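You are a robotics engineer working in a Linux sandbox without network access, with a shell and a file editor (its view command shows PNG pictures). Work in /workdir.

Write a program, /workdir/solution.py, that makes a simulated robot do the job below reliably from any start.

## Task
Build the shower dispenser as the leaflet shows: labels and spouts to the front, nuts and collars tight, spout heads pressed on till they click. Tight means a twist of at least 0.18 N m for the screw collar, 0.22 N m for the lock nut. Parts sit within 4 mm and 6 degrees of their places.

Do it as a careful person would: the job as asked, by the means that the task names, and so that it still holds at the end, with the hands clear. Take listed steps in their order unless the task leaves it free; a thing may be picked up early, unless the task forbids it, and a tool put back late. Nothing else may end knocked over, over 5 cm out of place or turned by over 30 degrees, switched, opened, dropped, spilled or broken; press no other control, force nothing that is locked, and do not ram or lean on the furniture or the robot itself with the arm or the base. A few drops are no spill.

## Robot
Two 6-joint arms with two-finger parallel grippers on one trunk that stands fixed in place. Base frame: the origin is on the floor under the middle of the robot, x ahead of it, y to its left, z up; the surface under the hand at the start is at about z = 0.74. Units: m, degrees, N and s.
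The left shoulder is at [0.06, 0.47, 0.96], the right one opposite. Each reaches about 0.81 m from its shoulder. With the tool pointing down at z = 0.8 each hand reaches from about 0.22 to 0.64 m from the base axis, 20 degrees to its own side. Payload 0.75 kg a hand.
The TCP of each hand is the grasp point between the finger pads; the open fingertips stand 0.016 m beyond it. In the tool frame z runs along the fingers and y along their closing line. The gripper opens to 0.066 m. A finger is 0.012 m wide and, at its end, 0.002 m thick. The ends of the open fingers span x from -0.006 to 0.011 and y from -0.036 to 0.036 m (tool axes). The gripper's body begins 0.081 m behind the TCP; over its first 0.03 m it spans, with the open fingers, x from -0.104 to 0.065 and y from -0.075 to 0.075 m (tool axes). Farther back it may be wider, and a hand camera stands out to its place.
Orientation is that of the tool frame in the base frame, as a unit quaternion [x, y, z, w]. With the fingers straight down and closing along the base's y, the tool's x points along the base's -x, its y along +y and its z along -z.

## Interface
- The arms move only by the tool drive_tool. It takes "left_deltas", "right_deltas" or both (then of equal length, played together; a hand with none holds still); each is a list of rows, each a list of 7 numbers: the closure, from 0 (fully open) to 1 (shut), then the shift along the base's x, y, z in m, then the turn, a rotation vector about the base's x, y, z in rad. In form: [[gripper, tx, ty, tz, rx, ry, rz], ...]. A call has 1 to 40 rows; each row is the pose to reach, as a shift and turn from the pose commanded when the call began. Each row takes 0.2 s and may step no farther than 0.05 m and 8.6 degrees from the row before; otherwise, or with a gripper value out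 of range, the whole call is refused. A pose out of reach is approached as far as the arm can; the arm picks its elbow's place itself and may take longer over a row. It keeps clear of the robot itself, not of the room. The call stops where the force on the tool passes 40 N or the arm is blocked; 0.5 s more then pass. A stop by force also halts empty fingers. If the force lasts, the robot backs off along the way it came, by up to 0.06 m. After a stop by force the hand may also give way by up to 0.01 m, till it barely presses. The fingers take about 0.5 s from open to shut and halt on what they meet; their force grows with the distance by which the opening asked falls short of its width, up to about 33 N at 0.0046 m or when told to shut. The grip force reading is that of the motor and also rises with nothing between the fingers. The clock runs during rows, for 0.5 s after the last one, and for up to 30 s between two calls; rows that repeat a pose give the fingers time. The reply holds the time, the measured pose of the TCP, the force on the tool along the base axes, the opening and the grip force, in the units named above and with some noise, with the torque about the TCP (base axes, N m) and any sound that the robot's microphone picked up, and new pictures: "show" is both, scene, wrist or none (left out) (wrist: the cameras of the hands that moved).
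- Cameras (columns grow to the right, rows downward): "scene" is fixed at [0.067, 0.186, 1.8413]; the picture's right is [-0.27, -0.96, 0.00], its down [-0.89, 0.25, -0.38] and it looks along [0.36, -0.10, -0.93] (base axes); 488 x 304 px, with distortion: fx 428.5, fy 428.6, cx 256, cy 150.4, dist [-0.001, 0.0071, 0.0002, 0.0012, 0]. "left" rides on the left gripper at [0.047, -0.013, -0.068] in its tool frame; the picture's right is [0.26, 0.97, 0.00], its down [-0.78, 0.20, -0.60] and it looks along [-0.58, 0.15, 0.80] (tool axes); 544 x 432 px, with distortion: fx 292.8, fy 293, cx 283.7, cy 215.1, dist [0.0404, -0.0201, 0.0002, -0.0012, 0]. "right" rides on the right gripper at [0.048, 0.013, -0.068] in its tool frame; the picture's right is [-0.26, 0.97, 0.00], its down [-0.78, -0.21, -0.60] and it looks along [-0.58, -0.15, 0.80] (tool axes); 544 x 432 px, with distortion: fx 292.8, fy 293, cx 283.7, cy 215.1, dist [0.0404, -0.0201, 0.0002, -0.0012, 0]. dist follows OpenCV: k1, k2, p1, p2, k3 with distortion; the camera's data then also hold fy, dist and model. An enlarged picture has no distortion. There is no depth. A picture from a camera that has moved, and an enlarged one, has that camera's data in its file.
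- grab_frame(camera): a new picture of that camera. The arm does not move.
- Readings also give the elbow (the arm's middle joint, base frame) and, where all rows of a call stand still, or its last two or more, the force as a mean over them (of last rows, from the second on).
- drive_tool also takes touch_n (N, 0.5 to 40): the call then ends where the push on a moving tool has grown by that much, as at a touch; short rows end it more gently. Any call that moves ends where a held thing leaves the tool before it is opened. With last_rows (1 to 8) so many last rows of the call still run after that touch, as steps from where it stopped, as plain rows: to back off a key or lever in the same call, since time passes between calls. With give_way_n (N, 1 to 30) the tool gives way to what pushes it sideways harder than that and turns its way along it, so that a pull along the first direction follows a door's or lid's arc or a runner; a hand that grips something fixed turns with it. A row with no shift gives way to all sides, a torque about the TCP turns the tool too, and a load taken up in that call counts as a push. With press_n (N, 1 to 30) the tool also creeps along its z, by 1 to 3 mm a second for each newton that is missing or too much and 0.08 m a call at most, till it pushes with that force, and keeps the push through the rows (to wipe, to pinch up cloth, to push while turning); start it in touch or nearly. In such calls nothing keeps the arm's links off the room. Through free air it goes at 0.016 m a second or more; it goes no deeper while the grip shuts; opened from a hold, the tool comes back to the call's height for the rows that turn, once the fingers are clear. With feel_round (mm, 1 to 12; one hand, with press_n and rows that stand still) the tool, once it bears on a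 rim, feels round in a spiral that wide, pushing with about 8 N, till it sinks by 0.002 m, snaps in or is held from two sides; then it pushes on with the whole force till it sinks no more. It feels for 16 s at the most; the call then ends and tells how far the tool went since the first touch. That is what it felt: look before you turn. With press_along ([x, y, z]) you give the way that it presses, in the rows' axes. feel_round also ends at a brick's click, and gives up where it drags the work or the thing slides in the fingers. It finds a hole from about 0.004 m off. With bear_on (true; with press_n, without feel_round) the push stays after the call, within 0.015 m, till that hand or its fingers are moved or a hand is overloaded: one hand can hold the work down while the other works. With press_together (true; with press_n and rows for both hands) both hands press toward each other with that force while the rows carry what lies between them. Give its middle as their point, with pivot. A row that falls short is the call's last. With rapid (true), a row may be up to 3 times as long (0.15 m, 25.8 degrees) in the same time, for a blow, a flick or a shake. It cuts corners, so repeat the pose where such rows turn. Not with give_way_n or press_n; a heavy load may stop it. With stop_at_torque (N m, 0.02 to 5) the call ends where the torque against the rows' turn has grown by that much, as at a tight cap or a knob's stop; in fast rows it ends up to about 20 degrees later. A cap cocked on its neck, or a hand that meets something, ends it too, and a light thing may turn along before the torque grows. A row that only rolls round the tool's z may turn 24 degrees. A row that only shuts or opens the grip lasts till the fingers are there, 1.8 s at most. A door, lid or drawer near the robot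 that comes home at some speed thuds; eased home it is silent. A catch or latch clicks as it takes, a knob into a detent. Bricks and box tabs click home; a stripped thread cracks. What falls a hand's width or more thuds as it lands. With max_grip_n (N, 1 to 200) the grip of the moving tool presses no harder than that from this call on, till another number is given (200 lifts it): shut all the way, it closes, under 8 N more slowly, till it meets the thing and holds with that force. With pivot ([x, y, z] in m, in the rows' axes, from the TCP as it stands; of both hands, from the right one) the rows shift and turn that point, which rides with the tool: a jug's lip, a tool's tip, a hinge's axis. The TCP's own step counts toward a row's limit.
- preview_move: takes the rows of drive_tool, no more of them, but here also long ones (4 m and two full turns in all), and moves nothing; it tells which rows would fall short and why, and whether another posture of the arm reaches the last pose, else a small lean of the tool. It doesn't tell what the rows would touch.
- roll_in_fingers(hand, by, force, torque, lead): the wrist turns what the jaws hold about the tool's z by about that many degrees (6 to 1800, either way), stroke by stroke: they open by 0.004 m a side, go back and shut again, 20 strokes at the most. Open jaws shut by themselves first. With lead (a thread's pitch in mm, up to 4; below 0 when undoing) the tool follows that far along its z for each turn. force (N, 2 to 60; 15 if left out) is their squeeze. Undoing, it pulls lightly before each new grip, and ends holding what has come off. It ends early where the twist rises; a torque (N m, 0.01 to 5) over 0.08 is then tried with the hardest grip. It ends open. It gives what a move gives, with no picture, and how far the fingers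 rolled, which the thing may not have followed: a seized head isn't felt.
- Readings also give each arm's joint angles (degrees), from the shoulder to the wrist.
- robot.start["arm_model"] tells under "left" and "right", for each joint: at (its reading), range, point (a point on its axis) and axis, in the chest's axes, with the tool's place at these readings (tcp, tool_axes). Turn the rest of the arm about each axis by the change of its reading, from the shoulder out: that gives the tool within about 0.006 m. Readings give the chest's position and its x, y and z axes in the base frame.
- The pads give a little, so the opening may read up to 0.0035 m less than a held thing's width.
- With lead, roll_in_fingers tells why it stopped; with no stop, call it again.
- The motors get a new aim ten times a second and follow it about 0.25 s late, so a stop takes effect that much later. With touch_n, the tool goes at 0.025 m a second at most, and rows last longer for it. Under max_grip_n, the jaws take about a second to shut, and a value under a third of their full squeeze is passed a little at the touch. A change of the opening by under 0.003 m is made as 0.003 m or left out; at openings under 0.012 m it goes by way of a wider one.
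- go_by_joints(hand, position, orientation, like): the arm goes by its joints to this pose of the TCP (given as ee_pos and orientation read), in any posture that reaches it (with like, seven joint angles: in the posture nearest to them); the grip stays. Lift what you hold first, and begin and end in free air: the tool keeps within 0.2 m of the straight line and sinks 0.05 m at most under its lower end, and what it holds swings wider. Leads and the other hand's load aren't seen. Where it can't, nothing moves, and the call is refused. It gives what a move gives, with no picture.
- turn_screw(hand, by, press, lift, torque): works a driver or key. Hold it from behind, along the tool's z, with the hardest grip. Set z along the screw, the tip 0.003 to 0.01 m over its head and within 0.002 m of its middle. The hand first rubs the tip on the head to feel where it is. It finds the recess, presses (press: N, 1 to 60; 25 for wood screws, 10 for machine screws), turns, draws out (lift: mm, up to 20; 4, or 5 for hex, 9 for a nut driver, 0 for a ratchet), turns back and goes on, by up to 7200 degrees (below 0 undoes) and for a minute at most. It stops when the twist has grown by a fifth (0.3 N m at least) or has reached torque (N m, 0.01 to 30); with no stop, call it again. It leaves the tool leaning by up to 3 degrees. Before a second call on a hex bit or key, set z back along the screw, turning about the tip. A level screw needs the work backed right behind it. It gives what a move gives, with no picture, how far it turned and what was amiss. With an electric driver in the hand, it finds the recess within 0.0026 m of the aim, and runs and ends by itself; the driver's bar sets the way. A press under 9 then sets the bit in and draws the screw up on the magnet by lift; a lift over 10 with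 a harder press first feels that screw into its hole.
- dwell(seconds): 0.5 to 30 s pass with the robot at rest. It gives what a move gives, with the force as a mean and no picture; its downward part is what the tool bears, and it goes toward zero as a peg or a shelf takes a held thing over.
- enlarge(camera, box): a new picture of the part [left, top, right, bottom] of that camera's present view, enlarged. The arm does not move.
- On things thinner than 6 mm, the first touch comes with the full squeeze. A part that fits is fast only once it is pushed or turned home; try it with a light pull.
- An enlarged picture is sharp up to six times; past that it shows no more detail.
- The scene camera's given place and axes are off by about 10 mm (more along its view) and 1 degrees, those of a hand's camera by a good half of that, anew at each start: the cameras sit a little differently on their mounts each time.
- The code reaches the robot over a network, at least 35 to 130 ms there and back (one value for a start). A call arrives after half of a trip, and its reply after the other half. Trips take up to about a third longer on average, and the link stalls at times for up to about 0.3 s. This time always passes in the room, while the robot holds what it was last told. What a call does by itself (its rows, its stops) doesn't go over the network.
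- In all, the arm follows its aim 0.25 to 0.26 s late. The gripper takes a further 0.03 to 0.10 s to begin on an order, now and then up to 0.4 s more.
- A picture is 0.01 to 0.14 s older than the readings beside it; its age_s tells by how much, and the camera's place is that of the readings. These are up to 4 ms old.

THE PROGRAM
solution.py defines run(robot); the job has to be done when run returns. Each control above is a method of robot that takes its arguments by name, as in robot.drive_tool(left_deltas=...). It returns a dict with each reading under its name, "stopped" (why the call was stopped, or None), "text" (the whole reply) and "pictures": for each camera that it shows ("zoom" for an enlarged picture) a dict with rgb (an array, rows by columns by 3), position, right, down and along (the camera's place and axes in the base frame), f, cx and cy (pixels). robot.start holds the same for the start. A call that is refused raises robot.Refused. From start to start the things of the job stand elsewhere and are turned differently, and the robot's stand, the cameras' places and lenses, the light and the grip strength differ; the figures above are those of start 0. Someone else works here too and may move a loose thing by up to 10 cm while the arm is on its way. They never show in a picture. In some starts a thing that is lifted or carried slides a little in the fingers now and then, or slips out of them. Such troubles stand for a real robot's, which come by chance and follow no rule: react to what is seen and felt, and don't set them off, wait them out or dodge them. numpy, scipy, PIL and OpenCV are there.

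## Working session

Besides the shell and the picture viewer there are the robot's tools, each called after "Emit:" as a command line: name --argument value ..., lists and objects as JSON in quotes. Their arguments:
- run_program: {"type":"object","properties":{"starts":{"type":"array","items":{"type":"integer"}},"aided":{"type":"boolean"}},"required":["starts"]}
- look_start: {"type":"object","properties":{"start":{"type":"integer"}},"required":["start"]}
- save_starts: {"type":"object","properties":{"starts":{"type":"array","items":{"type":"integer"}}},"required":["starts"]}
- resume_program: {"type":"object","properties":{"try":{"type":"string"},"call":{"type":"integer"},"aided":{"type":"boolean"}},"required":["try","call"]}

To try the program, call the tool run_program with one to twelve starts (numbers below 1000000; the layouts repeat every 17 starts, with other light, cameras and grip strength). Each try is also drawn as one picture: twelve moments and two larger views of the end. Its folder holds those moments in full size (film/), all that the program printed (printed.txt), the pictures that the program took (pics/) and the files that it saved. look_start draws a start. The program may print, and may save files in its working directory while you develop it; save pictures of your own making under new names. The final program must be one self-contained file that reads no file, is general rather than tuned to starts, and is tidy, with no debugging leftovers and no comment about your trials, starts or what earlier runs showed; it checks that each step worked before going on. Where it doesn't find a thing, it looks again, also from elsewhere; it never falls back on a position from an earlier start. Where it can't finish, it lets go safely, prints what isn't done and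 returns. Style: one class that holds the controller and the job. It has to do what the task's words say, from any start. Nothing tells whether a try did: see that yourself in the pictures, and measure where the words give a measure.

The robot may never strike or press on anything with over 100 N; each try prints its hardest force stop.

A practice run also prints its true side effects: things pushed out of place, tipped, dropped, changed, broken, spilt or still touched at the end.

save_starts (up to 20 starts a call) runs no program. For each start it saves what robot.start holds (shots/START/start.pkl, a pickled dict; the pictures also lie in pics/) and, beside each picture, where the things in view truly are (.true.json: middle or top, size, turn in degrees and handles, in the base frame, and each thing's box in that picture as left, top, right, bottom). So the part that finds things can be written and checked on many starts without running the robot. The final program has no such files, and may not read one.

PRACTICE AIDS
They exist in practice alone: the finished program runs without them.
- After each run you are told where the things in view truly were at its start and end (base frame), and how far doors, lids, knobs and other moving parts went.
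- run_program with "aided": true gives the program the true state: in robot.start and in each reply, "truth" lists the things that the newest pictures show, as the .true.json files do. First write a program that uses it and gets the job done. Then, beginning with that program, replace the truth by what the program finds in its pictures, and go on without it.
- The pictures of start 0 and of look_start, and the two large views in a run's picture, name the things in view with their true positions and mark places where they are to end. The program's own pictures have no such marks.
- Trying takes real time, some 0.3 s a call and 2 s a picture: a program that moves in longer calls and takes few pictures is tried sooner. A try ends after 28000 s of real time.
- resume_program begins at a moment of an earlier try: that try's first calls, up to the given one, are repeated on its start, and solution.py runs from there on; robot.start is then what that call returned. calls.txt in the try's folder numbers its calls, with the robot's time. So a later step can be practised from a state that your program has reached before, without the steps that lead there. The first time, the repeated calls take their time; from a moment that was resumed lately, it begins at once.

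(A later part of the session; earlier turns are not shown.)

```bash
cd /workdir && cat src/k_screw.py src/l_stock.py src/m_job.py
```

```text
    # ------------------------------------------------------------ screwing

    def stroke_options(self, part, place):
        """For each hand and lean, the best arc to turn a part through at this place: cost, start, opening, span."""
        way, options, step, count = part.sort.grips[0], {}, 7.5, 48
        opening = gape(way, NARROW_SLACK)
        others = [one for one in self.things if one is not part and is_near(one, place.pose)]
        for hand, lean in itertools.product(HANDS, LEANS):
            rolls, costs = [], []
            for index in range(count):
                pose = place.pose @ grasp_pose(way, -step * index, lean)
                joints = self.joints_for(hand, pose)
                cost = (strain(joints) + strain(self.joints_for(hand, shifted(pose, (place.depth + HOVER) * UP)))) / 2
                if cost < np.inf:
                    balls = arm_balls(hand, self.true_joints(hand, joints), opening)
                    cost += (crowding(balls + (0, 0, 0, 3 * MM), others)
                             + crowding(balls, [thing(part.name, part.shape, place.pose)])) / 2
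                costs.append(cost)
                rolls.append(0 if joints is None else joints[5])
            for first, steps in itertools.product(range(count), range(4, 21, 2)):
                arc = np.arange(first, first + steps + 1) % count
                cost = np.take(costs, arc).mean() + (lean / 45) ** 2 + 240 / (step * steps)
                smooth = abs(np.diff(np.take(rolls, arc))).max() < 30 * DEG
                if smooth and cost < options.get((hand, 0, lean, 0), (np.inf,))[0]:
                    options[hand, 0, lean, 0] = (cost, 360 - step * first, opening, step * steps)
        return options

    def twist(self, hand, pose, grasp, start, end, **options):
        """Turn the hand about a part's axis, in degrees, as far as it reaches; gives the azimuth that it got to."""
        path = [self.joints[hand]]
        for azimuth in np.linspace(start, end, 2 + int(abs(end - start) / 6.5))[1:]:
            joints = self.joints_for(hand, pose @ frame(axes=turn_z(azimuth * DEG)) @ grasp, path[-1])
            path += [] if joints is None else [joints]
        stopped = self.drive({hand: path[1:] + path[-1:]}, free=self.closures[hand] < 1, **options)["stopped"]
        if stopped and "torque" not in stopped:
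            raise RuntimeError("the %s hand was stopped in a turn" % hand)
        middle = (start + end) / 2
        return middle + wrap(yaw_of(inverse(pose) @ self.tool(hand) @ inverse(grasp)) / DEG - middle, 360)

    def torque(self, hand):
        """The wrist's torque against tightening."""
        axis = self.tool(hand)[:3, 2]
        return np.dot(self.reply[hand + "_moment"], axis) / axis[2]

    def screw_on(self, leg, seat):
        """Start a held part on its thread, then turn it down stroke by stroke till the wrist feels it tight."""
        part, hand, way, rise, start = leg.part, leg.hand, leg.way, leg.place.rise, leg.end_azimuth
        grasp, thread = grasp_pose(way, 0, leg.lean), part.sort.thread
        azimuth, height = start, (part.pose - seat)[2, 3]
        if self.loads[hand]:
            held = frame(axes=turn_z(-leg.azimuth * DEG)) @ inverse(self.loads[hand].hold)
            self.loads[hand], height = None, rise
            azimuth = self.twist(hand, shifted(seat, (rise - 3 * MM) * UP), held, start, start - leg.span)
        idle, best, seated, turned = [], 0.0, False, 0.0
        while turned < 1.6 * thread.turns + 2:
            turned += max(start - azimuth, 20) / 360
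            part.pose = pose = shifted(seat, max(0.0, height - rise * turned / thread.turns) * UP)
            self.set_fingers({hand: gape(way, NARROW_SLACK)}, max_grip_n=200)
            self.twist(hand, pose, grasp, azimuth, start)
            self.steady(hand, pose @ grasp_pose(way, start, leg.lean), way.pads, (1.2 if seated else 2) * MM, 3)
            self.set_fingers({hand: 0}, max_grip_n=200 if seated else 16)
            if self.opening(hand) < least_width(way):
                raise RuntimeError("the fingers missed the %s" % part.name)
            if seated:
                twists = [0.0]
                for aim in start - np.arange(4, min(leg.span, 60) + 1, 4):
                    azimuth = self.twist(hand, pose, grasp, aim + 4, aim)
                    twists.append(self.torque(hand) - np.median(idle or [0.2]))
                    if twists[-1] > thread.aim and twists[-2] > thread.enough or self.opening(hand) < least_width(way):
                        break
                held_twist = np.minimum(twists[1:], twists[:-1]).max()
                if held_twist > thread.enough and (max(twists) > thread.aim or best > thread.enough):
                    return
                best, seated = held_twist, max(twists) > 0.12
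            else:
                azimuth = self.twist(hand, pose, grasp, start, start - leg.span, stop_at_torque=0.12)
                seated = bool(self.reply["stopped"])
                idle += [] if seated else [self.torque(hand)]
        raise RuntimeError("the %s does not come tight" % part.name)
    # ------------------------------------------------------------ taking stock

    def survey(self):
        """Pictures of the table's two ends from above; they also tell each camera's colour cast."""
        views = []
        for x, y, lean in ((0.25, 0.5, -12), (0.39, 0.55, 0), (0.52, 0.52, 0), (0.59, 0.4, 18), (0.48, 0.26, 0),
                           (0.36, 0.28, 0), (0.25, 0.26, -15)):
            poses = {hand: frame((x, SIDE[hand] * y, 1.08), tool_axes(0, lean * DEG)) for hand in HANDS}
            self.swing({hand: self.joints_for(hand, pose) for hand, pose in poses.items()})
            views += [self.look(hand) for hand in HANDS]
        grid = level_grid(self.base[:2, 3] - (0.03, 0), (0.22, 0.6), 0.01)
        for hand in HANDS:
            maps = [from_above(view, grid, TABLE) for view in views if view.hand == hand]
            self.whites[hand] = np.median(np.concatenate([picture[seen] for picture, seen in maps]), 0)
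        return views

    def candidates(self, part, views, grid, stances, places):
        """The likeliest poses of a part, on the table or in one of some places, each fitted to its best pictures."""
        others, fits = [one for one in self.things if one is not part], []
        guesses = [(score, pose, berth(pose @ inverse(stance), part.sort.depth * (stance is part.sort.stance)))
                   for stance in stances for score, pose in likely_poses(views, others, grid, part.sort, stance, 3)]
        guesses += [(0.25, shifted(place.pose, place.rise / 2 * UP), place) for place in places]
        turns = 1 * MM / part.shape.high[1] if part.sort.period > 60 else 1e-4
        for score, part.pose, place in guesses:
            spread = [2 * MM, 2 * MM + 0.05 * part.shape.high[1], 0.7 * MM + place.rise / 2, 0.1 * DEG, 0.1 * DEG, turns]
            fit = self.fit_thing(best_views(views, others, part, 4), part, spread, place.pose)
            fit.worth, fit.depth = score * fit.share * (fit.share > 0.36), place.depth
            fits.append(fit)
        return sorted(fits, key=lambda fit: -fit.worth)

    def find(self, part, views, grid, stances, places=()):
        """Find a part, at first on a piece of the table; in doubt, look at the likely places and at those least seen."""
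        for attempt in range(18):
            grid = grid if attempt < 7 else WHOLE_TABLE
            fits = self.candidates(part, views, grid, stances, places)
            if fits[0].worth > max(0.06, 0.13 - 0.01 * attempt):
                part.pose, part.depth = fits[0].pose, fits[0].depth
                return
            if attempt % 2:
                cover = cv2.blur(fuse_level(views, [], grid, TABLE + 0.02)[2], (25, 25))
                cover = cover + self.random.uniform(0, 0.02, cover.shape) + (grid[..., 0] < 0.2)
                spot = np.r_[grid.reshape(-1, 2)[cover.argmin()], TABLE]
            else:
                spot = apply(fits[attempt // 2 % len(fits)].pose, part.shape.high * UP)
            try:
                views.append(self.peer(spot, choice=1 if attempt else 60))
            except RuntimeError as trouble:
                print("Looking on: %s." % trouble)
        raise RuntimeError("the %s was not found" % part.name)

    def read_label(self, flask, views):
        """Take the face of a flask that most likely bears the label as its front; look at it till that is sure."""
        for _ in range(4):
            side = unit(0.7 * UP - flask.pose[:3, 0])
            views = views or [self.peer(apply(flask.pose, 0.06 * UP), side=side)]
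            flask.faces = flask.faces + sum(label_signs(view, self.things, flask) for view in views)
            face, views = flask.faces.argmax(), []
            flask.pose, flask.faces = flask.pose @ frame(axes=turn_z(face * np.pi / 2)), np.roll(flask.faces, -face)
            if flask.faces[0] - flask.faces[1:].max() > 0.2:
                return

    def take_stock(self, views):
        """Find the leaflet, every part and the racks that some of them stand in."""
        views = [self.locate_view(view) for view in views + self.survey()]
        behind = level_grid(self.base[:2, 3] + (0.2, 0), (0.16, 0.4), CELL)
        for sort in [LEAFLET] + FLASKS + [PUMP] * 3 + [YOKE, PAN, GRID] + SIGNS + [HEAD] * 3 + [NUT] * 2 + [COLLAR] * 3:
            part = thing(sort.name, sort.shape, None, sort)
            beside = [level_grid(one.pose[:2, 3], (0.15, 0.15), CELL) for one in self.things if one.depth == sort.depth > 0]
            self.find(part, views, behind if sort is LEAFLET else beside[0] if beside else WHOLE_TABLE, [sort.stance])
            self.things.append(part)
        for shape, sorts in ((SIGN_RACK, SIGNS), (PUMP_RACK, [PUMP]), (YOKE_RESTS, [YOKE])):
            places = np.array([part.pose[:2, 3] for part in self.parts(*sorts)])
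            along = np.linalg.svd(places - places.mean(0))[2][0] if len(places) > 1 else self.parts(*sorts)[0].pose[:2, 1]
            self.things.append(thing("rack", shape, flat(*places.mean(0), np.arctan2(-along[0], along[1]))))
        self.unknown = []
        self.slots = [berth(part.pose, part.depth) for part in self.things if part.depth]
        for flask in self.parts(*FLASKS):
            self.read_label(flask, views)

    def parts(self, *sorts):
        return [one for sort in sorts for one in self.things if one.sort is sort]
    # ------------------------------------------------------------ the job

    def seat(self, x, y, z, depth, rise=0.0):
        """A place on the base, given in millimetres."""
        return berth(self.base @ frame(np.array([x, y, z]) * MM), depth * MM, rise * MM)

    def leaflet_steps(self):
        """The leaflet's steps in their order; each lists sorts of part with their seats."""
        return [[(PAN, self.seat(-80.1, 0, 6, 6))],
                [(GRID, self.seat(-80.1, 0, 10, 14))],
                [(sort, self.seat(-42, y, 22, 14)) for sort, y in zip(SIGNS, POCKETS)][::-1],
                [(sort, self.seat(0, y, 6, 30)) for sort, y in zip(FLASKS, POCKETS)][::-1],
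                [(YOKE, self.seat(0, 0, 112.3, 25))],
                [(NUT, self.seat(0, y, 116.3, 9.5, 4.5)) for y in POSTS],
                [(PUMP, self.seat(0, y, 18.4, 119)) for y in POCKETS],
                [(COLLAR, self.seat(0, y, 124, 46.3, 6.2)) for y in POCKETS],
                [(HEAD, self.seat(0, y, 160.3, 10.5, 4.7)) for y in POCKETS]]

    def sits(self, part, seat):
        """Whether a part was last seen well within the tolerances of its seat."""
        miss = gap(seat.pose, part.pose)
        return (norm(miss[:3]) < 3.5 * MM and norm(miss[3:5]) < 4 * DEG
                and (part.sort.period < 90 or abs(wrap(miss[5], part.sort.period * DEG)) < 4 * DEG))

    def tenants(self, seat):
        """The parts that stand in a seat without being done."""
        return [one for one in self.things if one.sort and not one.home and norm((one.pose - seat.pose)[:3, 3]) < 0.015]

    def clearing_leg(self):
        """A leg that brings out a small part which the dispenser would wall in as it grows."""
        ghost, legs = thing("the dispenser to be", ASSEMBLY, self.base), []

        def room(place):
            return distances(ASSEMBLY, apply(inverse(self.base), place.pose[None, :3, 3]))[0]

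        for part in self.parts(NUT, COLLAR, HEAD):
            if room(part) < 0.15 and not self.parts(YOKE)[0].home:
                self.unknown = [ghost]
                walled_in = all(option[0] > 5 for option in self.grasp_options(part, part, WIDE_SLACK).values())
                self.unknown = []
                if walled_in:
                    rests = [rest for rest in self.table_rests(part) if room(rest) > 0.15]
                    rests.sort(key=lambda rest: norm((rest.pose - part.pose)[:2, 3]))
                    legs += [self.plan_leg(part, rest, []) for rest in rests[:12:2]]
        return cheapest(legs)

    def next_leg(self, step, last):
        """The next leg for the first open seat of a step that a grasp is found for; the last part moved comes first."""
        leg = self.clearing_leg()
        for sort, seat in step:
            if leg.cost < np.inf or seat.filled:
                continue
            rests = [rest for _, rest in step if not rest.filled] + [slot for slot in self.slots if slot.depth == sort.depth]
            rests = [rest for rest in rests if not (rest is seat or self.tenants(rest))] if sort.depth else None
            if sort is YOKE:
                rests = [self.seat(0, y, 137, 0) for y in (-36, 36)]
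            parts = [part for part in self.tenants(seat) or self.things if part.sort is sort and not part.home]
            for chosen in ([part for part in parts if part is last], parts):
                if leg.cost == np.inf:
                    leg = cheapest([self.plan_leg(part, seat, rests) for part in chosen])
        return leg

    def try_leg(self, leg, step):
        """Carry a part and check how it sits; where that does not work out, free the hand and find the part again."""
        part, origin = leg.part, berth(leg.part.pose, leg.part.depth)
        seated = leg.final and any(seat is leg.place for _, seat in step)
        try:
            self.carry(leg)
            if seated and part.name.endswith("flask"):
                part.faces = np.clip(part.faces, -0.2, 0.1)
                self.read_label(part, [])
            part.home = leg.place.filled = seated and self.sits(part, leg.place)
        except RuntimeError as trouble:
            print("Starting over: %s." % trouble)
            self.free_hand(leg.hand, leg.way, [origin, leg.place])
            self.find_again(part, [origin, leg.place])
            if any(norm((part.pose - place.pose)[:2, 3]) < 0.015 for place in (origin, leg.place)):
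                part.failures.append(leg.key)

    def do_step(self, step):
        """Fill a step's seats."""
        leg, sorts = cheapest([]), [sort for sort, _ in step]
        for _ in range(8 + 6 * len(step)):
            leg = self.next_leg(step, leg.part)
            if leg.part:
                self.try_leg(leg, step)
            else:
                print("Looking again: no grasp is found.")
                for part in [one for one in self.things if any(one.sort is sort for sort in sorts) and not one.home]:
                    self.find_again(part, [berth(part.pose, part.depth)])
            if all(seat.filled for _, seat in step):
                return
        raise RuntimeError("the tries at this step are used up")

    def free_hand(self, hand, way, places):
        """Draw the load out of any of these places and set it down in the first one, or else on the table."""
        load = self.loads[hand]
        for rest in places[:1] + self.table_rests(load.part)[:30] if self.holds(hand) else []:
            try:
                for place in places + [rest]:
                    miss = (load.part.pose - place.pose)[:3, 3]
                    if norm(miss[:2]) < 0.02 and miss[2] < place.depth + HOVER / 2:
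                        self.glide(hand, shifted(self.tool(hand), (place.depth + HOVER - miss[2]) * UP), 8 * MM)
                self.travel(hand, self.tool_for(hand, rest.pose, rest.depth + HOVER))
                self.insert(hand, rest.pose, rest.depth, 45 * DEG)
                break
            except RuntimeError:
                if not self.holds(hand):
                    break
        self.let_go(hand, way)

    def find_again(self, part, places):
        """Look for a part about where it last was: in one of these places or on the table."""
        last = flat(*part.pose[:2, 3], yaw_of(part.pose), part.pose[2, 3])
        places = [berth(frame(place.pose[:3, 3], last[:3, :3]), place.depth, place.rise)
                  for place in places if norm((place.pose - last)[:2, 3]) < 0.03]
        self.things = [one for one in self.things if one is not part]
        self.unknown = [thing("anything near", NEAR_LOAD, flat(*last[:2, 3]))]
        spot = places[0].pose[:3, 3] if places else np.r_[last[:2, 3], TABLE]
        views = [self.peer(spot + shift, side=unit(UP + 6 * np.array(shift))) for shift in ((-0.05, 0, 0), (0, 0.04, 0))]
        stances = [np.eye(4), part.sort.stance] if part.sort.depth else [np.eye(4)]
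        self.find(part, views, level_grid(last[:2, 3], (0.16, 0.16), CELL), stances, places)
        self.things.append(part)
        self.unknown = []
        if part.name.endswith("flask"):
            part.faces = np.zeros(4)
            self.read_label(part, views)

    def build(self):
        self.take_stock(self.get_ready())
        self.steps = self.leaflet_steps()
        for step in self.steps:
            self.do_step(step)

    def clear_hands(self):
        """Set down what the hands still hold and draw them away."""
        for hand in HANDS:
            try:
                if self.loads[hand]:
                    self.free_hand(hand, self.loads[hand].way, [])
                self.park(hand)
            except RuntimeError as trouble:
                print("The %s hand is not parked: %s." % (hand, trouble))

    def run(self):
        try:
            self.build()
        except Exception as trouble:
            print("Giving up: %s." % trouble)
        self.clear_hands()
        left = [sort.name for step in self.steps for sort, seat in step if not seat.filled]
        if left or not self.steps:
            print("Not fitted: %s." % (", ".join(left) or "any of the parts"))
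        else:
            print("The dispenser is built.")


def run(robot):
    DispenserJob(robot).run()
```

```bash
cd /workdir && cat devjob.py dev_solution.py lib.py ov.sh lg.sh cs.py an.py t58.py mock.py t65.py t33.py; ls; ls runs 2>/dev/null | tail -20
```

```text
exec(open('/workdir/lib.py').read())
class Dev(DispenserJob):
    def __init__(s,robot):
        sys.stdout=open('log.txt','w',buffering=1); s.views=[]; s.t0=time.time(); s.tag=''; s.extra={}
        super().__init__(robot)
    def look(s,hand,box=None):
        v=super().look(hand,box); v.tag=s.tag; v.call=s.robot.n; v.meta={k:x for k,x in vars(v).items() if k not in('rgb','free','blurred','beside','wanted')}; s.views.append(v.meta); s.lastview=v
        return v
    def zoom_at(s,hand,P,k):
        p=dict(cx=283.7,cy=215.1,f=292.8); c=apply(inverse(s.tool(hand)@s.mount(hand)),P)
        u=p['cx']+p['f']*c[0]/c[2]; v=p['cy']+p['f']*c[1]/c[2]; w,h=544/k/2,432/k/2
        u=np.clip(u,w,544-w); v=np.clip(v,h,432-h); return s.look(hand,[u-w,v-h,u+w,v+h])
    def save(s,name='x'):
        pickle.dump(dict(views=s.views,sightings=s.sightings,mounts=s.mounts,errors=s.errors,base=s.base,extra=s.extra,rec=s.robot.rec if isinstance(s.robot,Count) else None,moves=getattr(s,'moves',None)),open(name+'.pkl','wb'))
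def loadx(path):
    D=pickle.load(open(_g.glob(path+'/x.pkl')[0],'rb')); D['views']=[unpack(d) for d in D['views']]; return D
def which(robot):
    p=robot.start['left_ee_pos']+robot.start['right_ee_pos'] if isinstance(robot.start['left_ee_pos'],list) else np.r_[robot.start['left_ee_pos'],robot.start['right_ee_pos']]
    P=[pickle.load(open(f'/workdir/shots/{s}/start.pkl','rb')) for s in range(17)]
    return int(np.argmin([norm(np.r_[q['left_ee_pos'],q['right_ee_pos']]-p) for q in P]))
CORN=np.array([(x,y,z) for x in (-.104,.07) for y in (-.075,.075) for z in (-.06,-.13)]+[(0,-.035,.016),(0,.035,.016)])
def offline(path):
    D=loadx(path); j=DispenserJob.__new__(DispenserJob); j.__dict__.update(D); j.drifts={h:np.zeros(6) for h in HANDS}; return j
SIGN,FLASK=SIGNS[0],FLASKS[0]
KIND={'flask':FLASK,'sign':SIGN,'pan':PAN,'grid':GRID,'yoke':YOKE,'nut':NUT,'insert':PUMP,'collar':COLLAR,'head':HEAD}
def furnish(j,s,extra=()):
    """dev: things from the truth"""
    j.things=j.things[:2]+[thing('base',BASE,j.base),thing('leaflet',LEAFLET,j.base@frame((.19,0,0),turn_y(20*DEG)))]
    for t in truth(s):
        k=KIND[t['name'].split()[-1]]; P=flat(*t['centre'][:2],(t['yaw']+90)*DEG,{SIGN.name:.744,PUMP.name:.748,YOKE.name:.752}.get(k.name,.74))
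        if k is HEAD: P=P@frame((.0165,0,0))
        p=thing(t['name'],k.shape,P,k); p.depth={SIGN.name:.01,PUMP.name:.119}.get(k.name,0.); j.things.append(p)
    for k,x,y,a in extra: j.things.append(thing(k.name,k.shape,flat(x,y,a*DEG),k))
    for k,S in ((SIGN,SIGN_RACK),(PUMP,PUMP_RACK),(YOKE,YOKE_RESTS)):
        Q=[p.pose for p in j.things if p.sort is k]; c=np.mean([q[:2,3] for q in Q],0); j.things.append(thing(k.name+' rack',S,flat(*c,yaw_of(Q[0]))))
def parts(j,k): return [p for p in j.things if p.sort is k]
def legstr(l): return f'{l.hand[0]} g{round(l.way.width*1e3)} lean{l.lean} az{l.azimuth}>{l.end_azimuth} c{l.cost:.1f}'
class Count:
    def __init__(s,r,n=0): s.r=r; s.n=n; s.rec=[(n,'start',{},{a:b for a,b in r.start.items() if a not in('pictures','arm_model')})]; s.start=r.start; s.Refused=r.Refused
    def __getattr__(s,k):
        f=getattr(s.r,k)
        def g(**kw):
            s.n+=1; r=f(**kw)
            s.rec.append((s.n,k,kw,{a:b for a,b in r.items() if a!='pictures'})); return r
        return g
def upgrade(s):
    for t in s.things:
        t.shape={'base':BASE,'table':TABLE_TOP,'platform':PLATFORM}.get(t.name,t.shape); t.clicked=getattr(t,'clicked',False); t.failures=[f for f in getattr(t,'failures',[]) if len(f)==4]
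        if t.name=='platform': s.platform=t
class Lab(Dev):
    def __init__(s,robot,resume=None):
        if resume is None: super().__init__(Count(robot)); s.npic=0; return
        sys.stdout=open('log.txt','w',buffering=1); s.__dict__.update(pickle.load(open(resume,'rb'))); s.views=[]; s.t0=time.time(); s.robot=Count(robot,s.ncall)
        K={k.name:k for k in list(KIND.values())+SIGNS+FLASKS+[LEAFLET]}
        for t in s.things:
            if t.sort is not None: t.sort=K[t.sort.name]; t.shape=t.sort.shape
        upgrade(s)
    def mark(s,name):
        s.ncall=s.robot.n; d={k:v for k,v in s.__dict__.items() if k not in('robot','views','moves','lastview')}; d['reply']={k:v for k,v in s.reply.items() if k!='pictures'}
        pickle.dump(d,open(f'{name}_{s.ncall}.ck','wb')); print('== MARK',name,s.ncall,'real',round(time.time()-s.t0),'cpu',round(time.process_time()),'sim',round(s.reply['t']))
    quiet=False
    def candidates(s,*a):
        s.quiet=True; F=super().candidates(*a); s.quiet=False; P=F[0].pose
        print(' cand',a[0].name,[f'{f.worth:.2f}/{f.share:.2f}' for f in F],f3(P[:3,3],1e3),round(yaw_of(P)/DEG),round(tilt_of(P)/DEG)); return F
    def fit_thing(s,views,one,spread,about=None,guesses=60):
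        f=super().fit_thing(views,one,spread,about,guesses)
        if s.quiet: return f
        s.npic+=1; v=views[0]
        print(f'  fit#{s.npic} {one.name} {"rest" if about is None else "held"} share {f.share:.2f} n{f.count}',six(f.values),s.tr(SimpleNamespace(name=one.name,pose=f.pose,shape=one.shape,sort=one.sort)))
        s.lastview.meta.setdefault('fits',[]).append((s.npic,one.name,one.pose,f.pose,about,spread)); return f
    def carry(s,l):
        p=l.part; s.mark('c%02d'%s.ncarry); s.ncarry+=1
        print('CARRY',p.name,legstr(l),'span',l.span if p.sort.thread else '','to',f3(gap(s.base,l.place.pose)[:3],1e3)); s.place=l.place; super().carry(l); print(' RESULT',p.name,six(gap(l.place.pose,p.pose)),s.tr(p))
    ncarry=0
    def read_label(s,f,V):
        n=s.robot.n; r=super().read_label(f,V); print(' label',f.name,f3(f.faces),'calls',s.robot.n-n,'yaw',round(yaw_of(f.pose)/DEG)); return r
    def see_load(s,h):
        s.quiet=True; V=len(s.views); L=s.loads[h]; H=L.hold; super().see_load(h); s.quiet=False; v=s.lastview; s.npic+=1; p=L.part
        print(f'  fit#{s.npic} {p.name} held share {L.share:.2f}',six(gap(H@L.spot,L.hold@L.spot)),'tilt %.1f'%(tilt_of(p.pose)/DEG),s.tr(p)); v.meta.setdefault('fits',[]).append((s.npic,p.name,s.tool(h)@H,p.pose,s.tool(h)@H@L.spot,[0]*5+[L.way.is_round]))
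    def lower(s,h,pose):
        r=super().lower(h,pose); s.ntap+=1; L=s.loads[h]; print(f'  TAP {s.ntap} stuck {r*1e3:.1f} at',six(gap(s.place.pose,L.part.pose))[[0,1,3,4,5]],s.tr(L.part)); return r
    def insert(s,*a):
        s.ntap=0; r=super().insert(*a); print(' INSERTED',s.loads[a[0]].part.name,'taps',s.ntap); return r
    def tr(s,p):
        T=[t for t in getattr(s,'truth',None) or [] if t['name']==p.name]
        if not T: return ''
        c=apply(p.pose,(p.shape.low+p.shape.high)/2); t=min(T,key=lambda t:norm(t['centre']-c))
        return 'true-est %s yaw %d tilt %s'%(f3(t['centre']-c,1e3).round(1),wrap(t['yaw']+90-yaw_of(p.pose)/DEG,p.sort.period),t.get('tilt',0))
    def twist(s,h,pose,grasp,a,b,**o):
        r=super().twist(h,pose,grasp,a,b,**o)
        if s.closures[h]==1: print(f'   tw {a-r:.0f}/{a-b:.0f} M{s.torque(h):.2f} w{s.opening(h)*1e3:.1f} z{((s.tool(h)@inverse(grasp))[2,3]-pose[2,3])*1e3:.1f}','STOP' if s.reply['stopped'] else '')
        return r
    def go_on(s,last=99):
        K={k.name:k for k in list(KIND.values())+SIGNS+FLASKS+[LEAFLET]}
        s.steps=[[(K[k.name],seat) for k,seat in st] for st in s.steps]
        for st in s.steps[:last]:
            if not all(seat.filled for _,seat in st): s.do_step(st)
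    def glide(s,hand,pose,step=.015,**o):
        r=super().glide(hand,pose,step,**o); L=s.loads[hand]; p=L.hold[:3,3] if L else np.array([.003,0,.009]); T=s.tool(hand)
        print(f'   {s.robot.n} glide{"" if o.get("free",True) else "*"} z{(apply(pose,p)[2]-TABLE)*1e3:.1f} miss',f3(apply(T,p)-apply(pose,p),1e3),'rot',f3(rotvec(T@inverse(pose))/DEG),'Fz %.1f'%r[hand+'_ft_force'][2],r['stopped'] or ''); return r
    def drive(s,paths,free=True,lead=0.,**o):
        b={h:(s.joints[h].copy(),s.aims[h].copy(),s.aims_along(h,paths[h],lead)[-1]) for h in paths}; r=super().drive(paths,free,lead,**o)
        for h in paths: s.moves.append(dict(n=s.robot.n,hand=h,q0=b[h][0],aim0=b[h][1],aim=b[h][2],path=np.array(paths[h]),q=s.joints[h].copy(),after=s.aims[h].copy(),free=free,stopped=r['stopped'],F=r[h+'_ft_force'],M=r[h+'_moment'],load=s.loads[h] and s.loads[h].part.name))
        return r
    moves=[]
    def set_fingers(s,o,**k):
        r=super().set_fingers(o,**k); print('   fingers',{h:(round(w*1e3),r[h+'_gripper_width'],r[h+'_grasp_force']) for h,w in o.items()}); return r
    def note(s,r):
        if 'truth' in r: s.truth=r['truth']
        if r.get('heard'): print('   HEARD',r['heard'])
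        if r.get('stopped') and 'torque' not in r['stopped']: print('   STOPPED',r['stopped'])
        return super().note(r)
    def relink(s):
        for L in s.loads.values():
            if L: assert any(L.part is t for t in s.things)
    def at(s,x,y,z,d): return berth(s.base@frame(np.array([x,y,z])*MM),d*MM)
    def do(s,p,goal,rests=None):
        for k in range(3):
            try:
                l=s.plan_leg(p,goal,rests); print(p.name,legstr(l)); print(' result',six(s.carry(p,l)))
                if l.place is goal: break
            except RuntimeError as e:
                print(' SETBACK',e)
                for h in HANDS:
                    if s.loads[h]: s.let_go(h); k=9
                if k==9: break
        s.mark(p.name.replace(' ','_'))
def fits(run,ids,out='v/a.png',cols=4,scale=.7):
    d=_g.glob(f'/workdir/runs/{run:03d}_*')[0] if isinstance(run,int) else run
    sheet([cv2.imread(f'{d}/fit{i:03d}.jpg')[...,::-1] for i in ids],out,cols,scale)
def observe(j,h,P,want,d=.3,n=3000):
    """dev: put the idle camera at about this direction of view"""
    o=HANDS[1-HANDS.index(h)]; B=arm_balls(o,j.true_joints(o,j.joints[o]),.066); rng=np.random.default_rng(0); best=None
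    for t in range(n):
        az=np.arctan2(want[1],want[0])+rng.normal()*.4
        M=j.viewpoint(h,P,tool_axes(az+rng.normal()*.3,rng.uniform(0,70)*DEG,az),d*rng.uniform(.9,1.3)); q=j.joints_for(h,M)
        if q is None or q[2]<30*DEG: continue
        c=norm(unit(P-(M@j.mount(h))[:3,3])-unit(np.array(want,float)))
        if best is not None and c>best[0] or j.room(h,q)<.02: continue
        A=arm_balls(h,j.true_joints(h,q),.066)
        if (np.linalg.norm(A[:,None,:3]-B[None,:,:3],axis=2)-A[:,None,3]-B[None,:,3]).min()>.07: best=(c,q)
    j.travel(h,best[1])
def peek(j,h,P,k=6):
    v=j.zoom_at(h,P,k); j.npic+=1; cv2.imwrite(f'fit{j.npic:03d}.jpg',cv2.putText(gam(v.rgb)[::-1,::-1,::-1].copy(),f'{j.npic} c{j.robot.n}',(5,20),0,.6,(0,255,255),2)); print('  peek',j.npic)
def plot(series,out='v/a.png',W=1300,H=170):
    """series: list of (name, [arrays])"""
    ims=[]
    for name,ys in series:
        im=np.full((H,W,3),255,np.uint8); lo=min(np.min(y) for y in ys); hi=max(np.max(y) for y in ys)+1e-9
        st=10**np.floor(np.log10((hi-lo)/2)); st*=5 if (hi-lo)/st>12 else 2 if (hi-lo)/st>7 else 1
        Y=lambda v:H-8-(np.asarray(v)-lo)/(hi-lo)*(H-16)
        for g in np.arange(np.ceil(lo/st)*st,hi,st): cv2.line(im,(45,int(Y(g))),(W,int(Y(g))),(210,210,210)); cv2.putText(im,'%g'%round(g,4),(0,int(Y(g))+4),0,.4,(0,0,0))
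        for y,c in zip(ys,((255,0,0),(0,0,255),(0,150,0),(0,150,200))):
            P=np.c_[50+np.arange(len(y))*(W-60)/max(1,len(y)-1),Y(y)].astype(np.int32); cv2.polylines(im,[P],False,c,1,cv2.LINE_AA)
            for q in P: cv2.circle(im,tuple(q),2,c,-1)
        cv2.putText(im,name,(W-200,14),0,.5,(0,0,0)); ims.append(im)
    cv2.imwrite(out,np.vstack(ims))
def scatter(panels,out='v/a.png',W=440,H=330,cols=3):
    ims=[]
    for name,sets in panels:
        im=np.full((H,W,3),255,np.uint8); A=np.concatenate([np.c_[x,y] for x,y in sets if len(x)]); lo=np.percentile(A,.3,0); hi=np.percentile(A,99.7,0)+1e-9
        P=lambda x,y:(int(40+(x-lo[0])/(hi[0]-lo[0])*(W-50)),int(H-20-(y-lo[1])/(hi[1]-lo[1])*(H-30)))
        for a in (0,1):
            st=10**np.floor(np.log10((hi[a]-lo[a])/2)); st*=5 if (hi[a]-lo[a])/st>14 else 2 if (hi[a]-lo[a])/st>7 else 1
            for g in np.arange(np.ceil(lo[a]/st)*st,hi[a],st):
                p,q=(P(g,lo[1]),P(g,hi[1])) if a==0 else (P(lo[0],g),P(hi[0],g)); cv2.line(im,p,q,(220,220,220)); cv2.putText(im,'%g'%round(g,4),(p[0]-8,H-5) if a==0 else (0,p[1]+4),0,.38,(0,0,0))
        for (x,y),c in zip(sets,((255,0,0),(0,0,255),(0,150,0),(0,150,200),(200,0,200),(0,0,0))):
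            for u,v in zip(x,y): cv2.circle(im,P(u,v),1,c,-1)
        cv2.putText(im,name,(50,14),0,.5,(0,0,0)); ims.append(im)
    while len(ims)%cols: ims.append(ims[0]*0)
    cv2.imwrite(out,np.vstack([np.hstack(ims[i:i+cols]) for i in range(0,len(ims),cols)]))
exec(open('/workdir/devjob.py').read())
import traceback
def run(robot):
    j=Lab(robot)
    try: j.build(); j.clear_hands(); print('DONE',j.robot.n,round(time.time()-j.t0))
    except Exception: print(traceback.format_exc())
    finally: j.save()
import glob as _g,pickle,json,os,sys,time
_src="\n\n".join(open(_f).read() for _f in sorted(_g.glob("/workdir/src/*.py"))); import linecache as _lc; _lc.cache["SRC"]=(len(_src),None,_src.splitlines(True),"SRC"); exec(compile(_src,"SRC","exec"))
sys.path.insert(0,'/workdir')
from scipy.optimize import least_squares
from ld import gam,sheet
np.set_printoptions(linewidth=200,suppress=True)
def draw(v,pts,scale=1.5,g=0.6,col=(255,0,0),im=None):
    if im is None: im=cv2.resize(gam(v.rgb,g),None,fx=scale,fy=scale,interpolation=cv2.INTER_CUBIC)
    for u in pts:
        if abs(u).max()<5000: cv2.circle(im,tuple(np.round(((u+.5)*scale-.5)*16).astype(int)),14,col,-1,cv2.LINE_AA,4)
    return im
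def truth(s):
    T={}
    for f in _g.glob(f'/workdir/shots/{s%17}/pics/*.true.json'):
        for t in json.load(open(f))['things']: T[(t['name'],tuple(t['centre']))]=t
    return list(T.values())
def pack(v):
    d=dict(vars(v)); d['rgb']=cv2.imencode('.png',v.rgb)[1]; d['blurred']={}; d['free']=None; return d
def unpack(d):
    v=SimpleNamespace(**d); v.rgb=cv2.imdecode(d['rgb'],1); v.free=np.ones(v.rgb.shape[:2],np.uint8); v.blurred={}; v.beside={}; v.wanted=None; return v
def f3(a,k=1): return np.round(np.asarray(a)*k,2)
def six(g): return np.round(np.asarray(g)*np.r_[[1e3]*3,[1/DEG]*3],2)
def freefit(views,build,place,G,gsig,n_pose,psig,iters=6,reach0=6,groups=None,spacing=4,ps=None,wid0=2.5,others=None):
    """joint fit of named geometry G (build(ns)->pieces) and per-group pose values; place(v,p)->model in camera"""
    global steps_along
    keep_steps=steps_along
    steps_along=lambda l,sp:(np.arange(max(2,round(round(l+.137,-1)/sp)))+.5)/max(2,round(round(l+.137,-1)/sp))
    groups=groups or list(range(len(views))); ng=max(groups)+1
    g0=np.array(list(G.values()),float); g=g0.copy(); ps=np.zeros((ng,n_pose)) if ps is None else ps.copy(); k=len(g)
    gs=np.array([gsig.get(n,gsig['*']) for n in G]); mk=lambda g:sample_shape(build(SimpleNamespace(**dict(zip(G,g)))),spacing)
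    for it in range(iters):
        wid=max(0.7,wid0*0.7**it)
        H=np.zeros((k+ng*n_pose,)*2); b=np.zeros(len(H)); S=mk(g); Sd=[mk(g+1e-3*e) for e in np.eye(k)]; sh=[]
        for v,gi in zip(views,groups):
            M=place(v,ps[gi]); eye=inverse(M)[:3,3]
            pts,ways=shape_edges(S,eye); px=project(v,apply(M,pts))
            keep=shows(v,px)&~hidden_by(S,pts,eye)&((pts-S.points)*S.outwards>=0).all(1)
            if keep.sum()<3: sh.append(0); continue
            runs=(project(v,apply(M,pts+ways/2))-project(v,apply(M,pts-ways/2)))[keep]; n=unit(runs[:,::-1]*(1,-1)); px=px[keep]
            J=np.zeros((len(px),k+n_pose))
            for a in range(k):
                q=shape_edges(Sd[a],eye)[0]
                if len(q)==len(pts): J[:,a]=((project(v,apply(M,q[keep]))-px)*n).sum(1)/1e-3
            for a in range(n_pose):
                J[:,k+a]=((project(v,apply(place(v,ps[gi]+1e-5*np.eye(n_pose)[a]),pts[keep]))-px)*n).sum(1)/1e-5
            off,st=edge_peaks(v,px,runs,n,int(max(reach0,3*wid))); v.blurred={}
            vote=st/(1+(off/wid)**2)**2; bi=vote.argmax(1); vote=vote[np.arange(len(bi)),bi]; off=off[np.arange(len(bi)),bi]
            ix=np.r_[np.arange(k),k+gi*n_pose+np.arange(n_pose)]; w=vote/max(1,wid**2)
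            H[np.ix_(ix,ix)]+=(J.T*w)@J; b[ix]+=(w*off)@J; sh.append(vote.mean())
        pr=1/np.r_[gs,np.tile(psig,ng)]**2
        d=np.linalg.solve(H+np.diag(pr),b-pr*np.r_[g-g0,ps.ravel()])
        g+=d[:k]; ps+=d[k:].reshape(ng,n_pose)
    sd=np.sqrt(np.diag(np.linalg.inv(H+np.diag(pr))))[:k]; S=mk(g); steps_along=keep_steps
    print('share',np.round(sh,2) if len(sh)<20 else np.mean(sh)); print(', '.join(f'{n}={a:.2f}'+('?' if s>.3 else '') for n,a,s in zip(G,g,sd)))
    return dict(zip(G,g)),ps,S
#!/bin/bash
for d in runs/$1_*; do echo "== $d"; grep -E "Starting over|STOPPED|Error|Looking|thud|DONE|crack|pop|taps ([5-9]|[1-9][0-9])" $d/log.txt | sed -e 's/  */ /g' | cut -c1-130 | uniq -c | sed -e 's/^ *1 //' | head -${2:-14}; done
#!/bin/bash
grep -v -E "^   ([0-9]+ glide|fingers)" runs/$1/log.txt | sed -e 's/  */ /g' | cut -c1-${2:-150}
import sys,re
# cs.py RUN pattern-index : print compact carry
run=sys.argv[1]; txt=open(f'/workdir/runs/{run}/log.txt').read().split('== MARK')
for k in sys.argv[2].split(','):
    for b in txt:
        if b.startswith(' c%02d'%int(k)):
            for l in b.splitlines():
                if re.match(r'   (\d+ glide|fingers|tw)',l) and len(sys.argv)<4: continue
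                l=re.sub(r' +',' ',l); l=re.sub(r'(fit#\d+) [a-z ]+ (rest|held) share',r'\1 \2',l).replace('true-est','TE')
                print(l[:140])
exec(open('/workdir/devjob.py').read())
K={k.name:k for k in list(KIND.values())+SIGNS+FLASKS+[LEAFLET]}
_D={}
def data(run):
    if run not in _D: _D[run]=pickle.load(open(f'/workdir/runs/{run}/x.pkl','rb'))
    return _D[run]
def getview(run,m):
    v=SimpleNamespace(**m); v.rgb=cv2.imread(sorted((f for f in _g.glob(f'/workdir/runs/{run}/pics/*.png') if '/000_' not in f),key=lambda f:int(f.split('/')[-1].split('_')[0]))[[x is m for x in data(run)['views']].index(True)-len(data(run)['views'])])[...,::-1].copy(); v.free=np.ones(v.rgb.shape[:2],np.uint8); v.blurred={}; v.beside={}; v.wanted=None; v.run=run; v.meta={}
    mask_fingers(v,data(run)['mounts'][v.hand]); return v
def fitview(run,n):
    for m in data(run)['views']:
        for f in m.get('fits',[]):
            if f[0]==n: v=getview(run,m); v.fit=f; return v
def tile(v,Ps,k=2,w=120,h=110,name=None,g=.6,text=None):
    S=K[name or v.fit[1]].shape; im=None
    for P,col in zip(Ps,((255,0,0),(0,255,0),(0,128,255))):
        px=pixels_of(v,apply(P,visible_edges(S,P,v.camera[:3,3])[0])); al=px; px=px[shows(v,px)]; im=draw(v,px,k,g,col,im)
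    c=np.clip((px if len(px) else al).mean(0),(w,h),(544-w,432-h)).astype(int)
    return cv2.putText(im[(c[1]-h)*k:(c[1]+h)*k,(c[0]-w)*k:(c[0]+w)*k][::-1,::-1].copy(),text or f'{v.run[-3:]} {v.fit[0]}',(5,20),0,.7,(255,255,0),2)
if __name__=='__main__':
    L=[]; a=sys.argv[2:]+[None]*4
    for run,ids in eval(sys.argv[1]):
        run=_g.glob('/workdir/runs/'+run.replace('_','_start'))[0].split('/')[-1]
        for n in ids:
            v=fitview(run,n); L.append(tile(v,[v.fit[3]],int(a[2] or 2),int(a[3] or 120),int(int(a[3] or 120)*.8)))
    sheet(L,'v/a.png',int(a[0] or 4),float(a[1] or .8))
src=open('/workdir/t54.py').read(); exec(src[:src.index("\nif __name__=='__main__':\n    V=")])
def truth_at(D,call,name,c):
    for n,k,kw,r in D['rec']:
        if n==call and 'truth' in r:
            T=[t for t in r['truth'] if t['name']==name]
            if T: return min(T,key=lambda t:norm(t['centre']-c))
def cen(name,P): S=K[name].shape; return apply(P,(S.low+S.high)/2)
def held(run,test=lambda f:True):
    D=data(run); j=DispenserJob.__new__(DispenserJob); j.things=[]; share=.6; hold=None
    for m in D['views']:
        F=m.get('fits',[])
        if not F or not test(F[0]): continue
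        n,name,P0,_,about,spread=F[0]
        if about is None: share=.6; hold=None; continue
        v=getview(run,m); part=thing(name,K[name].shape,P0,K[name])
        spot=inverse(P0)@about
        if hold is not None: part.pose=v.camera@hold
        load=SimpleNamespace(part=part,spot=spot,share=share,way=SimpleNamespace(is_round=spread[5]>.5*DEG))
        t0=time.time(); f=j.fit_load(v,load); dt=time.time()-t0
        if f.share>.3: share=f.share; hold=np.linalg.inv(v.camera)@f.pose@inverse(spot.dot(inverse(spot)))
        t=truth_at(D,m['call'],name,cen(name,f.pose)); v.fit=F[0]
        yield v,name,f,t,dt,six(gap(about,f.pose@spot))
if __name__=='__main__':
    L=[]
    for run,lo,hi in eval(sys.argv[1]):
        for v,name,f,t,dt,g in held('037_start%d'%run,lambda f:lo<=f[0]<=hi):
            print(run,v.fit[0],name,'%.2f %.1fs'%(f.share,dt),g,'tilt %.1f'%(tilt_of(f.pose)/DEG),t and (f3(t['centre']-cen(name,f.pose),1e3).round(1),t.get('tilt',0)))
            L.append(tile(v,[f.pose],1,200,160))
    sheet(L[:20],'v/a.png',5,.78)
exec(open('/workdir/devjob.py').read())
class MockRobot:
    class Refused(Exception): pass
    def __init__(s,n):
        s.start=pickle.load(open(f'/workdir/shots/{n%17}/start.pkl','rb')); s.q={h:read_joints(s.start,h) for h in HANDS}; s.aim={h:s.q[h]-slackness(h,s.q[h])[0] for h in HANDS}; s.w={h:.066 for h in HANDS}; s.t=0; s.n=0; s.job=None; s.tw=0; s.np=0
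    def read(s,**k):
        r=dict(stopped=None,text='',pictures={}); r.update(k); s.n+=1
        for h in HANDS:
            q=s.q[h]/DEG; r.update({h+'_joint angles':[q[0],q[1],0,*q[2:]],h+'_ee_pos':forward(h,s.q[h])[:3,3],h+'_gripper_width':s.w[h],h+'_grasp_force':0,h+'_ft_force':np.zeros(3)})
            r[h+'_moment']=np.array([0,0,s.tw])
        return r
    def grab_frame(s,camera): s.np+=1; return s.read(pictures={camera:s.start['pictures'][camera]})
    def drive_tool(s,**k):
        x={}
        for h in HANDS:
            R=k.get(h+'_deltas')
            if R is None: continue
            assert len(R)<=40; P=last=forward(h,s.aim[h]); s.t+=.5+.2*len(R)
            for r in R:
                Q=frame(P[:3,3]+r[1:4],turn(r[4:])@P[:3,:3]); g=gap(last,Q); assert norm(g[:3])<.05 and norm(g[3:])<8.6*DEG,g; last=Q
                a=backward(h,Q,s.aim[h]); s.aim[h]=s.aim[h] if a is None else a
                sag,play=slackness(h,s.q[h]); s.q[h]=np.clip(s.q[h],s.aim[h]+sag-play,s.aim[h]+sag+play)
            s.w[h]=max(.066*(1-R[-1][0]),s.job.leg.way.width-.001 if R[-1][0]==1 else 0)
        if 'stop_at_torque' in k:
            s.job.k=getattr(s.job,'k',0)+1
            if s.job.k%4==0: x['stopped']='torque'; s.tw=.7
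        if s.job.pressing: x['heard']='snap'
        return s.read(**x)
class Mock(DispenserJob):
    pressing=False
    def fit_thing(s,views,one,spread,about=None,guesses=60): return SimpleNamespace(share=1,pose=one.pose)
    def read_label(s,f,V): return True
    def press_on(s,*a): s.pressing=True; super().press_on(*a); s.pressing=False
    def carry(s,l):
        p=l.part; s.leg=l; s.robot.tw=0; print(p.name.split()[-1],legstr(l)+(f' s{l.span}' if p.sort.thread else ''),end=' | ',flush=True); super().carry(l)
    def free_hand(s,*a): raise ValueError('recover')
def mock(n,things=None):
    R=MockRobot(n); j=R.job=Mock(R); j.unknown=[]; K={k.name:k for k in list(KIND.values())+SIGNS+FLASKS+[LEAFLET]}
    j.things=things or pickle.load(open(f'/workdir/v/things{n}.pkl','rb')); T={t['name']:t for t in truth(n)}
    for t in j.things:
        t.faces=np.ones(4); t.failures=[]
        if t.sort is not None: t.sort=K[t.name]; t.shape=t.sort.shape; t.depth=t.sort.depth
        if 'flask' in t.name: t.pose=flat(*t.pose[:2,3],(T[t.name]['yaw']+90)*DEG)
        if t.name=='base': j.base=t.pose
        t.shape={'base':BASE,'table':TABLE_TOP,'platform':PLATFORM}.get(t.name,t.shape)
    j.things=[t for t in j.things if t.name!='rack']
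    if 1:
      for shape, sorts in ((SIGN_RACK, SIGNS), (PUMP_RACK, [PUMP]), (YOKE_RESTS, [YOKE])):
        places = np.array([part.pose[:2, 3] for part in j.parts(*sorts)])
        along = np.linalg.svd(places - places.mean(0))[2][0] if len(places) > 1 else j.parts(*sorts)[0].pose[:2, 1]
        j.things.append(thing("rack", shape, flat(*places.mean(0), np.arctan2(-along[0], along[1]))))
    upgrade(j); j.slots=[berth(p.pose,p.depth) for p in j.things if p.depth]
    j.leg=SimpleNamespace(way=SimpleNamespace(width=0)); j.swing({h:j.park_joints(h) for h in HANDS}); return j
if __name__=='__main__':
    import traceback,io
    for n in eval(sys.argv[1]):
        j=mock(n); t0=time.time(); print('\nstart',n); _print=print
        def print(*a,**k):
            if not str(a[0]).startswith('   '): _print(*a,**k)
        try:
            for st in j.leaflet_steps(): j.do_step(st)
        except Exception: _print(traceback.format_exc()[-900:])
        print=_print; print('\n cpu',round(time.time()-t0),'sim',round(j.robot.t),'calls',j.robot.n,'pics',j.robot.np)
exec(open('/workdir/t40.py').read().split("if __name__=='__main__':\n  for")[0])
j=from_ck('runs/037_start115/c08_662.ck',0); K={k.name:k for k in list(KIND.values())+SIGNS+FLASKS+[LEAFLET]}
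for t in j.things:
    if t.name.endswith('flask'): t.pose=[s for st in j.leaflet_steps() for kk,s in st if kk is t.sort][0].pose; t.home=True
t0=time.time(); j.do_step(j.leaflet_steps()[4]); print(time.time()-t0)
exec(open('/workdir/mock.py').read().split("if __name__")[0])
def from_ck(path,n):
    R=MockRobot(n); j=R.job=Mock(R); d=pickle.load(open(path,'rb')); K={k.name:k for k in list(KIND.values())+SIGNS+FLASKS+[LEAFLET]}
    j.__dict__.update(d); j.robot=R; R.q={h:j.joints[h].copy() for h in HANDS}; R.aim={h:j.aims[h].copy() for h in HANDS}
    for t in j.things:
        if t.sort is not None: t.sort=K[t.sort.name]; t.shape=t.sort.shape
    upgrade(j); j.leg=SimpleNamespace(way=SimpleNamespace(width=0)); return j
if __name__=='__main__':
    j=from_ck(_g.glob('runs/030_start0/s01*')[0],0); st=list(j.steps())[1]
    part,leg=j.next_leg(j.parts(GRID),st[1],None); j.leg=leg; print(legstr(leg)); j.pick(part,leg); h=leg.hand
    pose = leg.place.pose @ frame(axes=turn_z((leg.end_azimuth - leg.azimuth) * DEG))
    goal=j.joints_for(h,j.tool_for(h,pose,leg.place.depth+HOVER)); print(f3(j.joints[h]/DEG),f3(goal/DEG),j.room(h,j.joints[h]),j.room(h,goal))
    for H in np.arange(.8,1.16,.04):
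        a,b=j.lifted(h,j.joints[h],H),j.lifted(h,goal,H)
        if a is None or b is None: print(H,a,b); continue
        P=[j.stretch(h,*p) for p in ((j.joints[h],a),(a,b),(b,goal))]
        print(round(H,2),[None if p is None else round(min(j.room(h,q) for q in p)*1e3) for p in P])
__pycache__
an.py
cal0.pkl
cal3.pkl
cal4.pkl
cs.py
dev.py
dev_solution.py
devjob.py
dump.py
dump2.py
e1.py
e2.py
e3.py
ed.py
exp.py
fs.py
ins.py
kin.py
ld.py
lg.sh
lib.py
lib0.py
m1.py
m10.py
m11.pkl
m11.py
m12.py
m13.py
m14.py
m15.py
m16.py
m17.py
m18.pkl
m18.py
m19.py
m2.py
m20.py
m21.py
m3.py
m4.py
m5.py
m6.py
m7.py
m8.pkl
m8.py
m9.pkl
m9.py
mock.py
mon.sh
mont.py
mount0.pkl
o1.txt
o2.txt
old
ov.sh
pics
resume.txt
resume_solution.py
runs
shots
solution.py
src
src_030
src_032
src_037
start0
t1.py
t10.py
t11.py
t12.py
t2.py
t20.py
t21.py
t22.py
t23.py
t24.py
t25.py
t26.py
t27.py
t28.py
t3.py
t30.py
t31.py
t32.py
t33.py
t34.py
t4.py
t40.py
t41.py
t42.py
t43.py
t44.py
t45.py
t46.py
t47.py
t5.py
t50.py
t51.py
t52.py
t53.py
t54.py
t55.py
t56.py
t57.py
t58.py
t59.py
t6.py
t60.py
t61.py
t62.py
t63.py
t64.py
t65.py
t66.py
t67.py
t68.py
t69.py
t7.py
t70.py
t8.py
t9.py
v
037_start112
037_start113
037_start114
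037_start115
037_start116
038_start13
039_start13
040_start115
041_start113
042_start111
043_start117
043_start118
043_start119
043_start120
043_start121
043_start122
043_start123
043_start124
043_start130
043_start132
```

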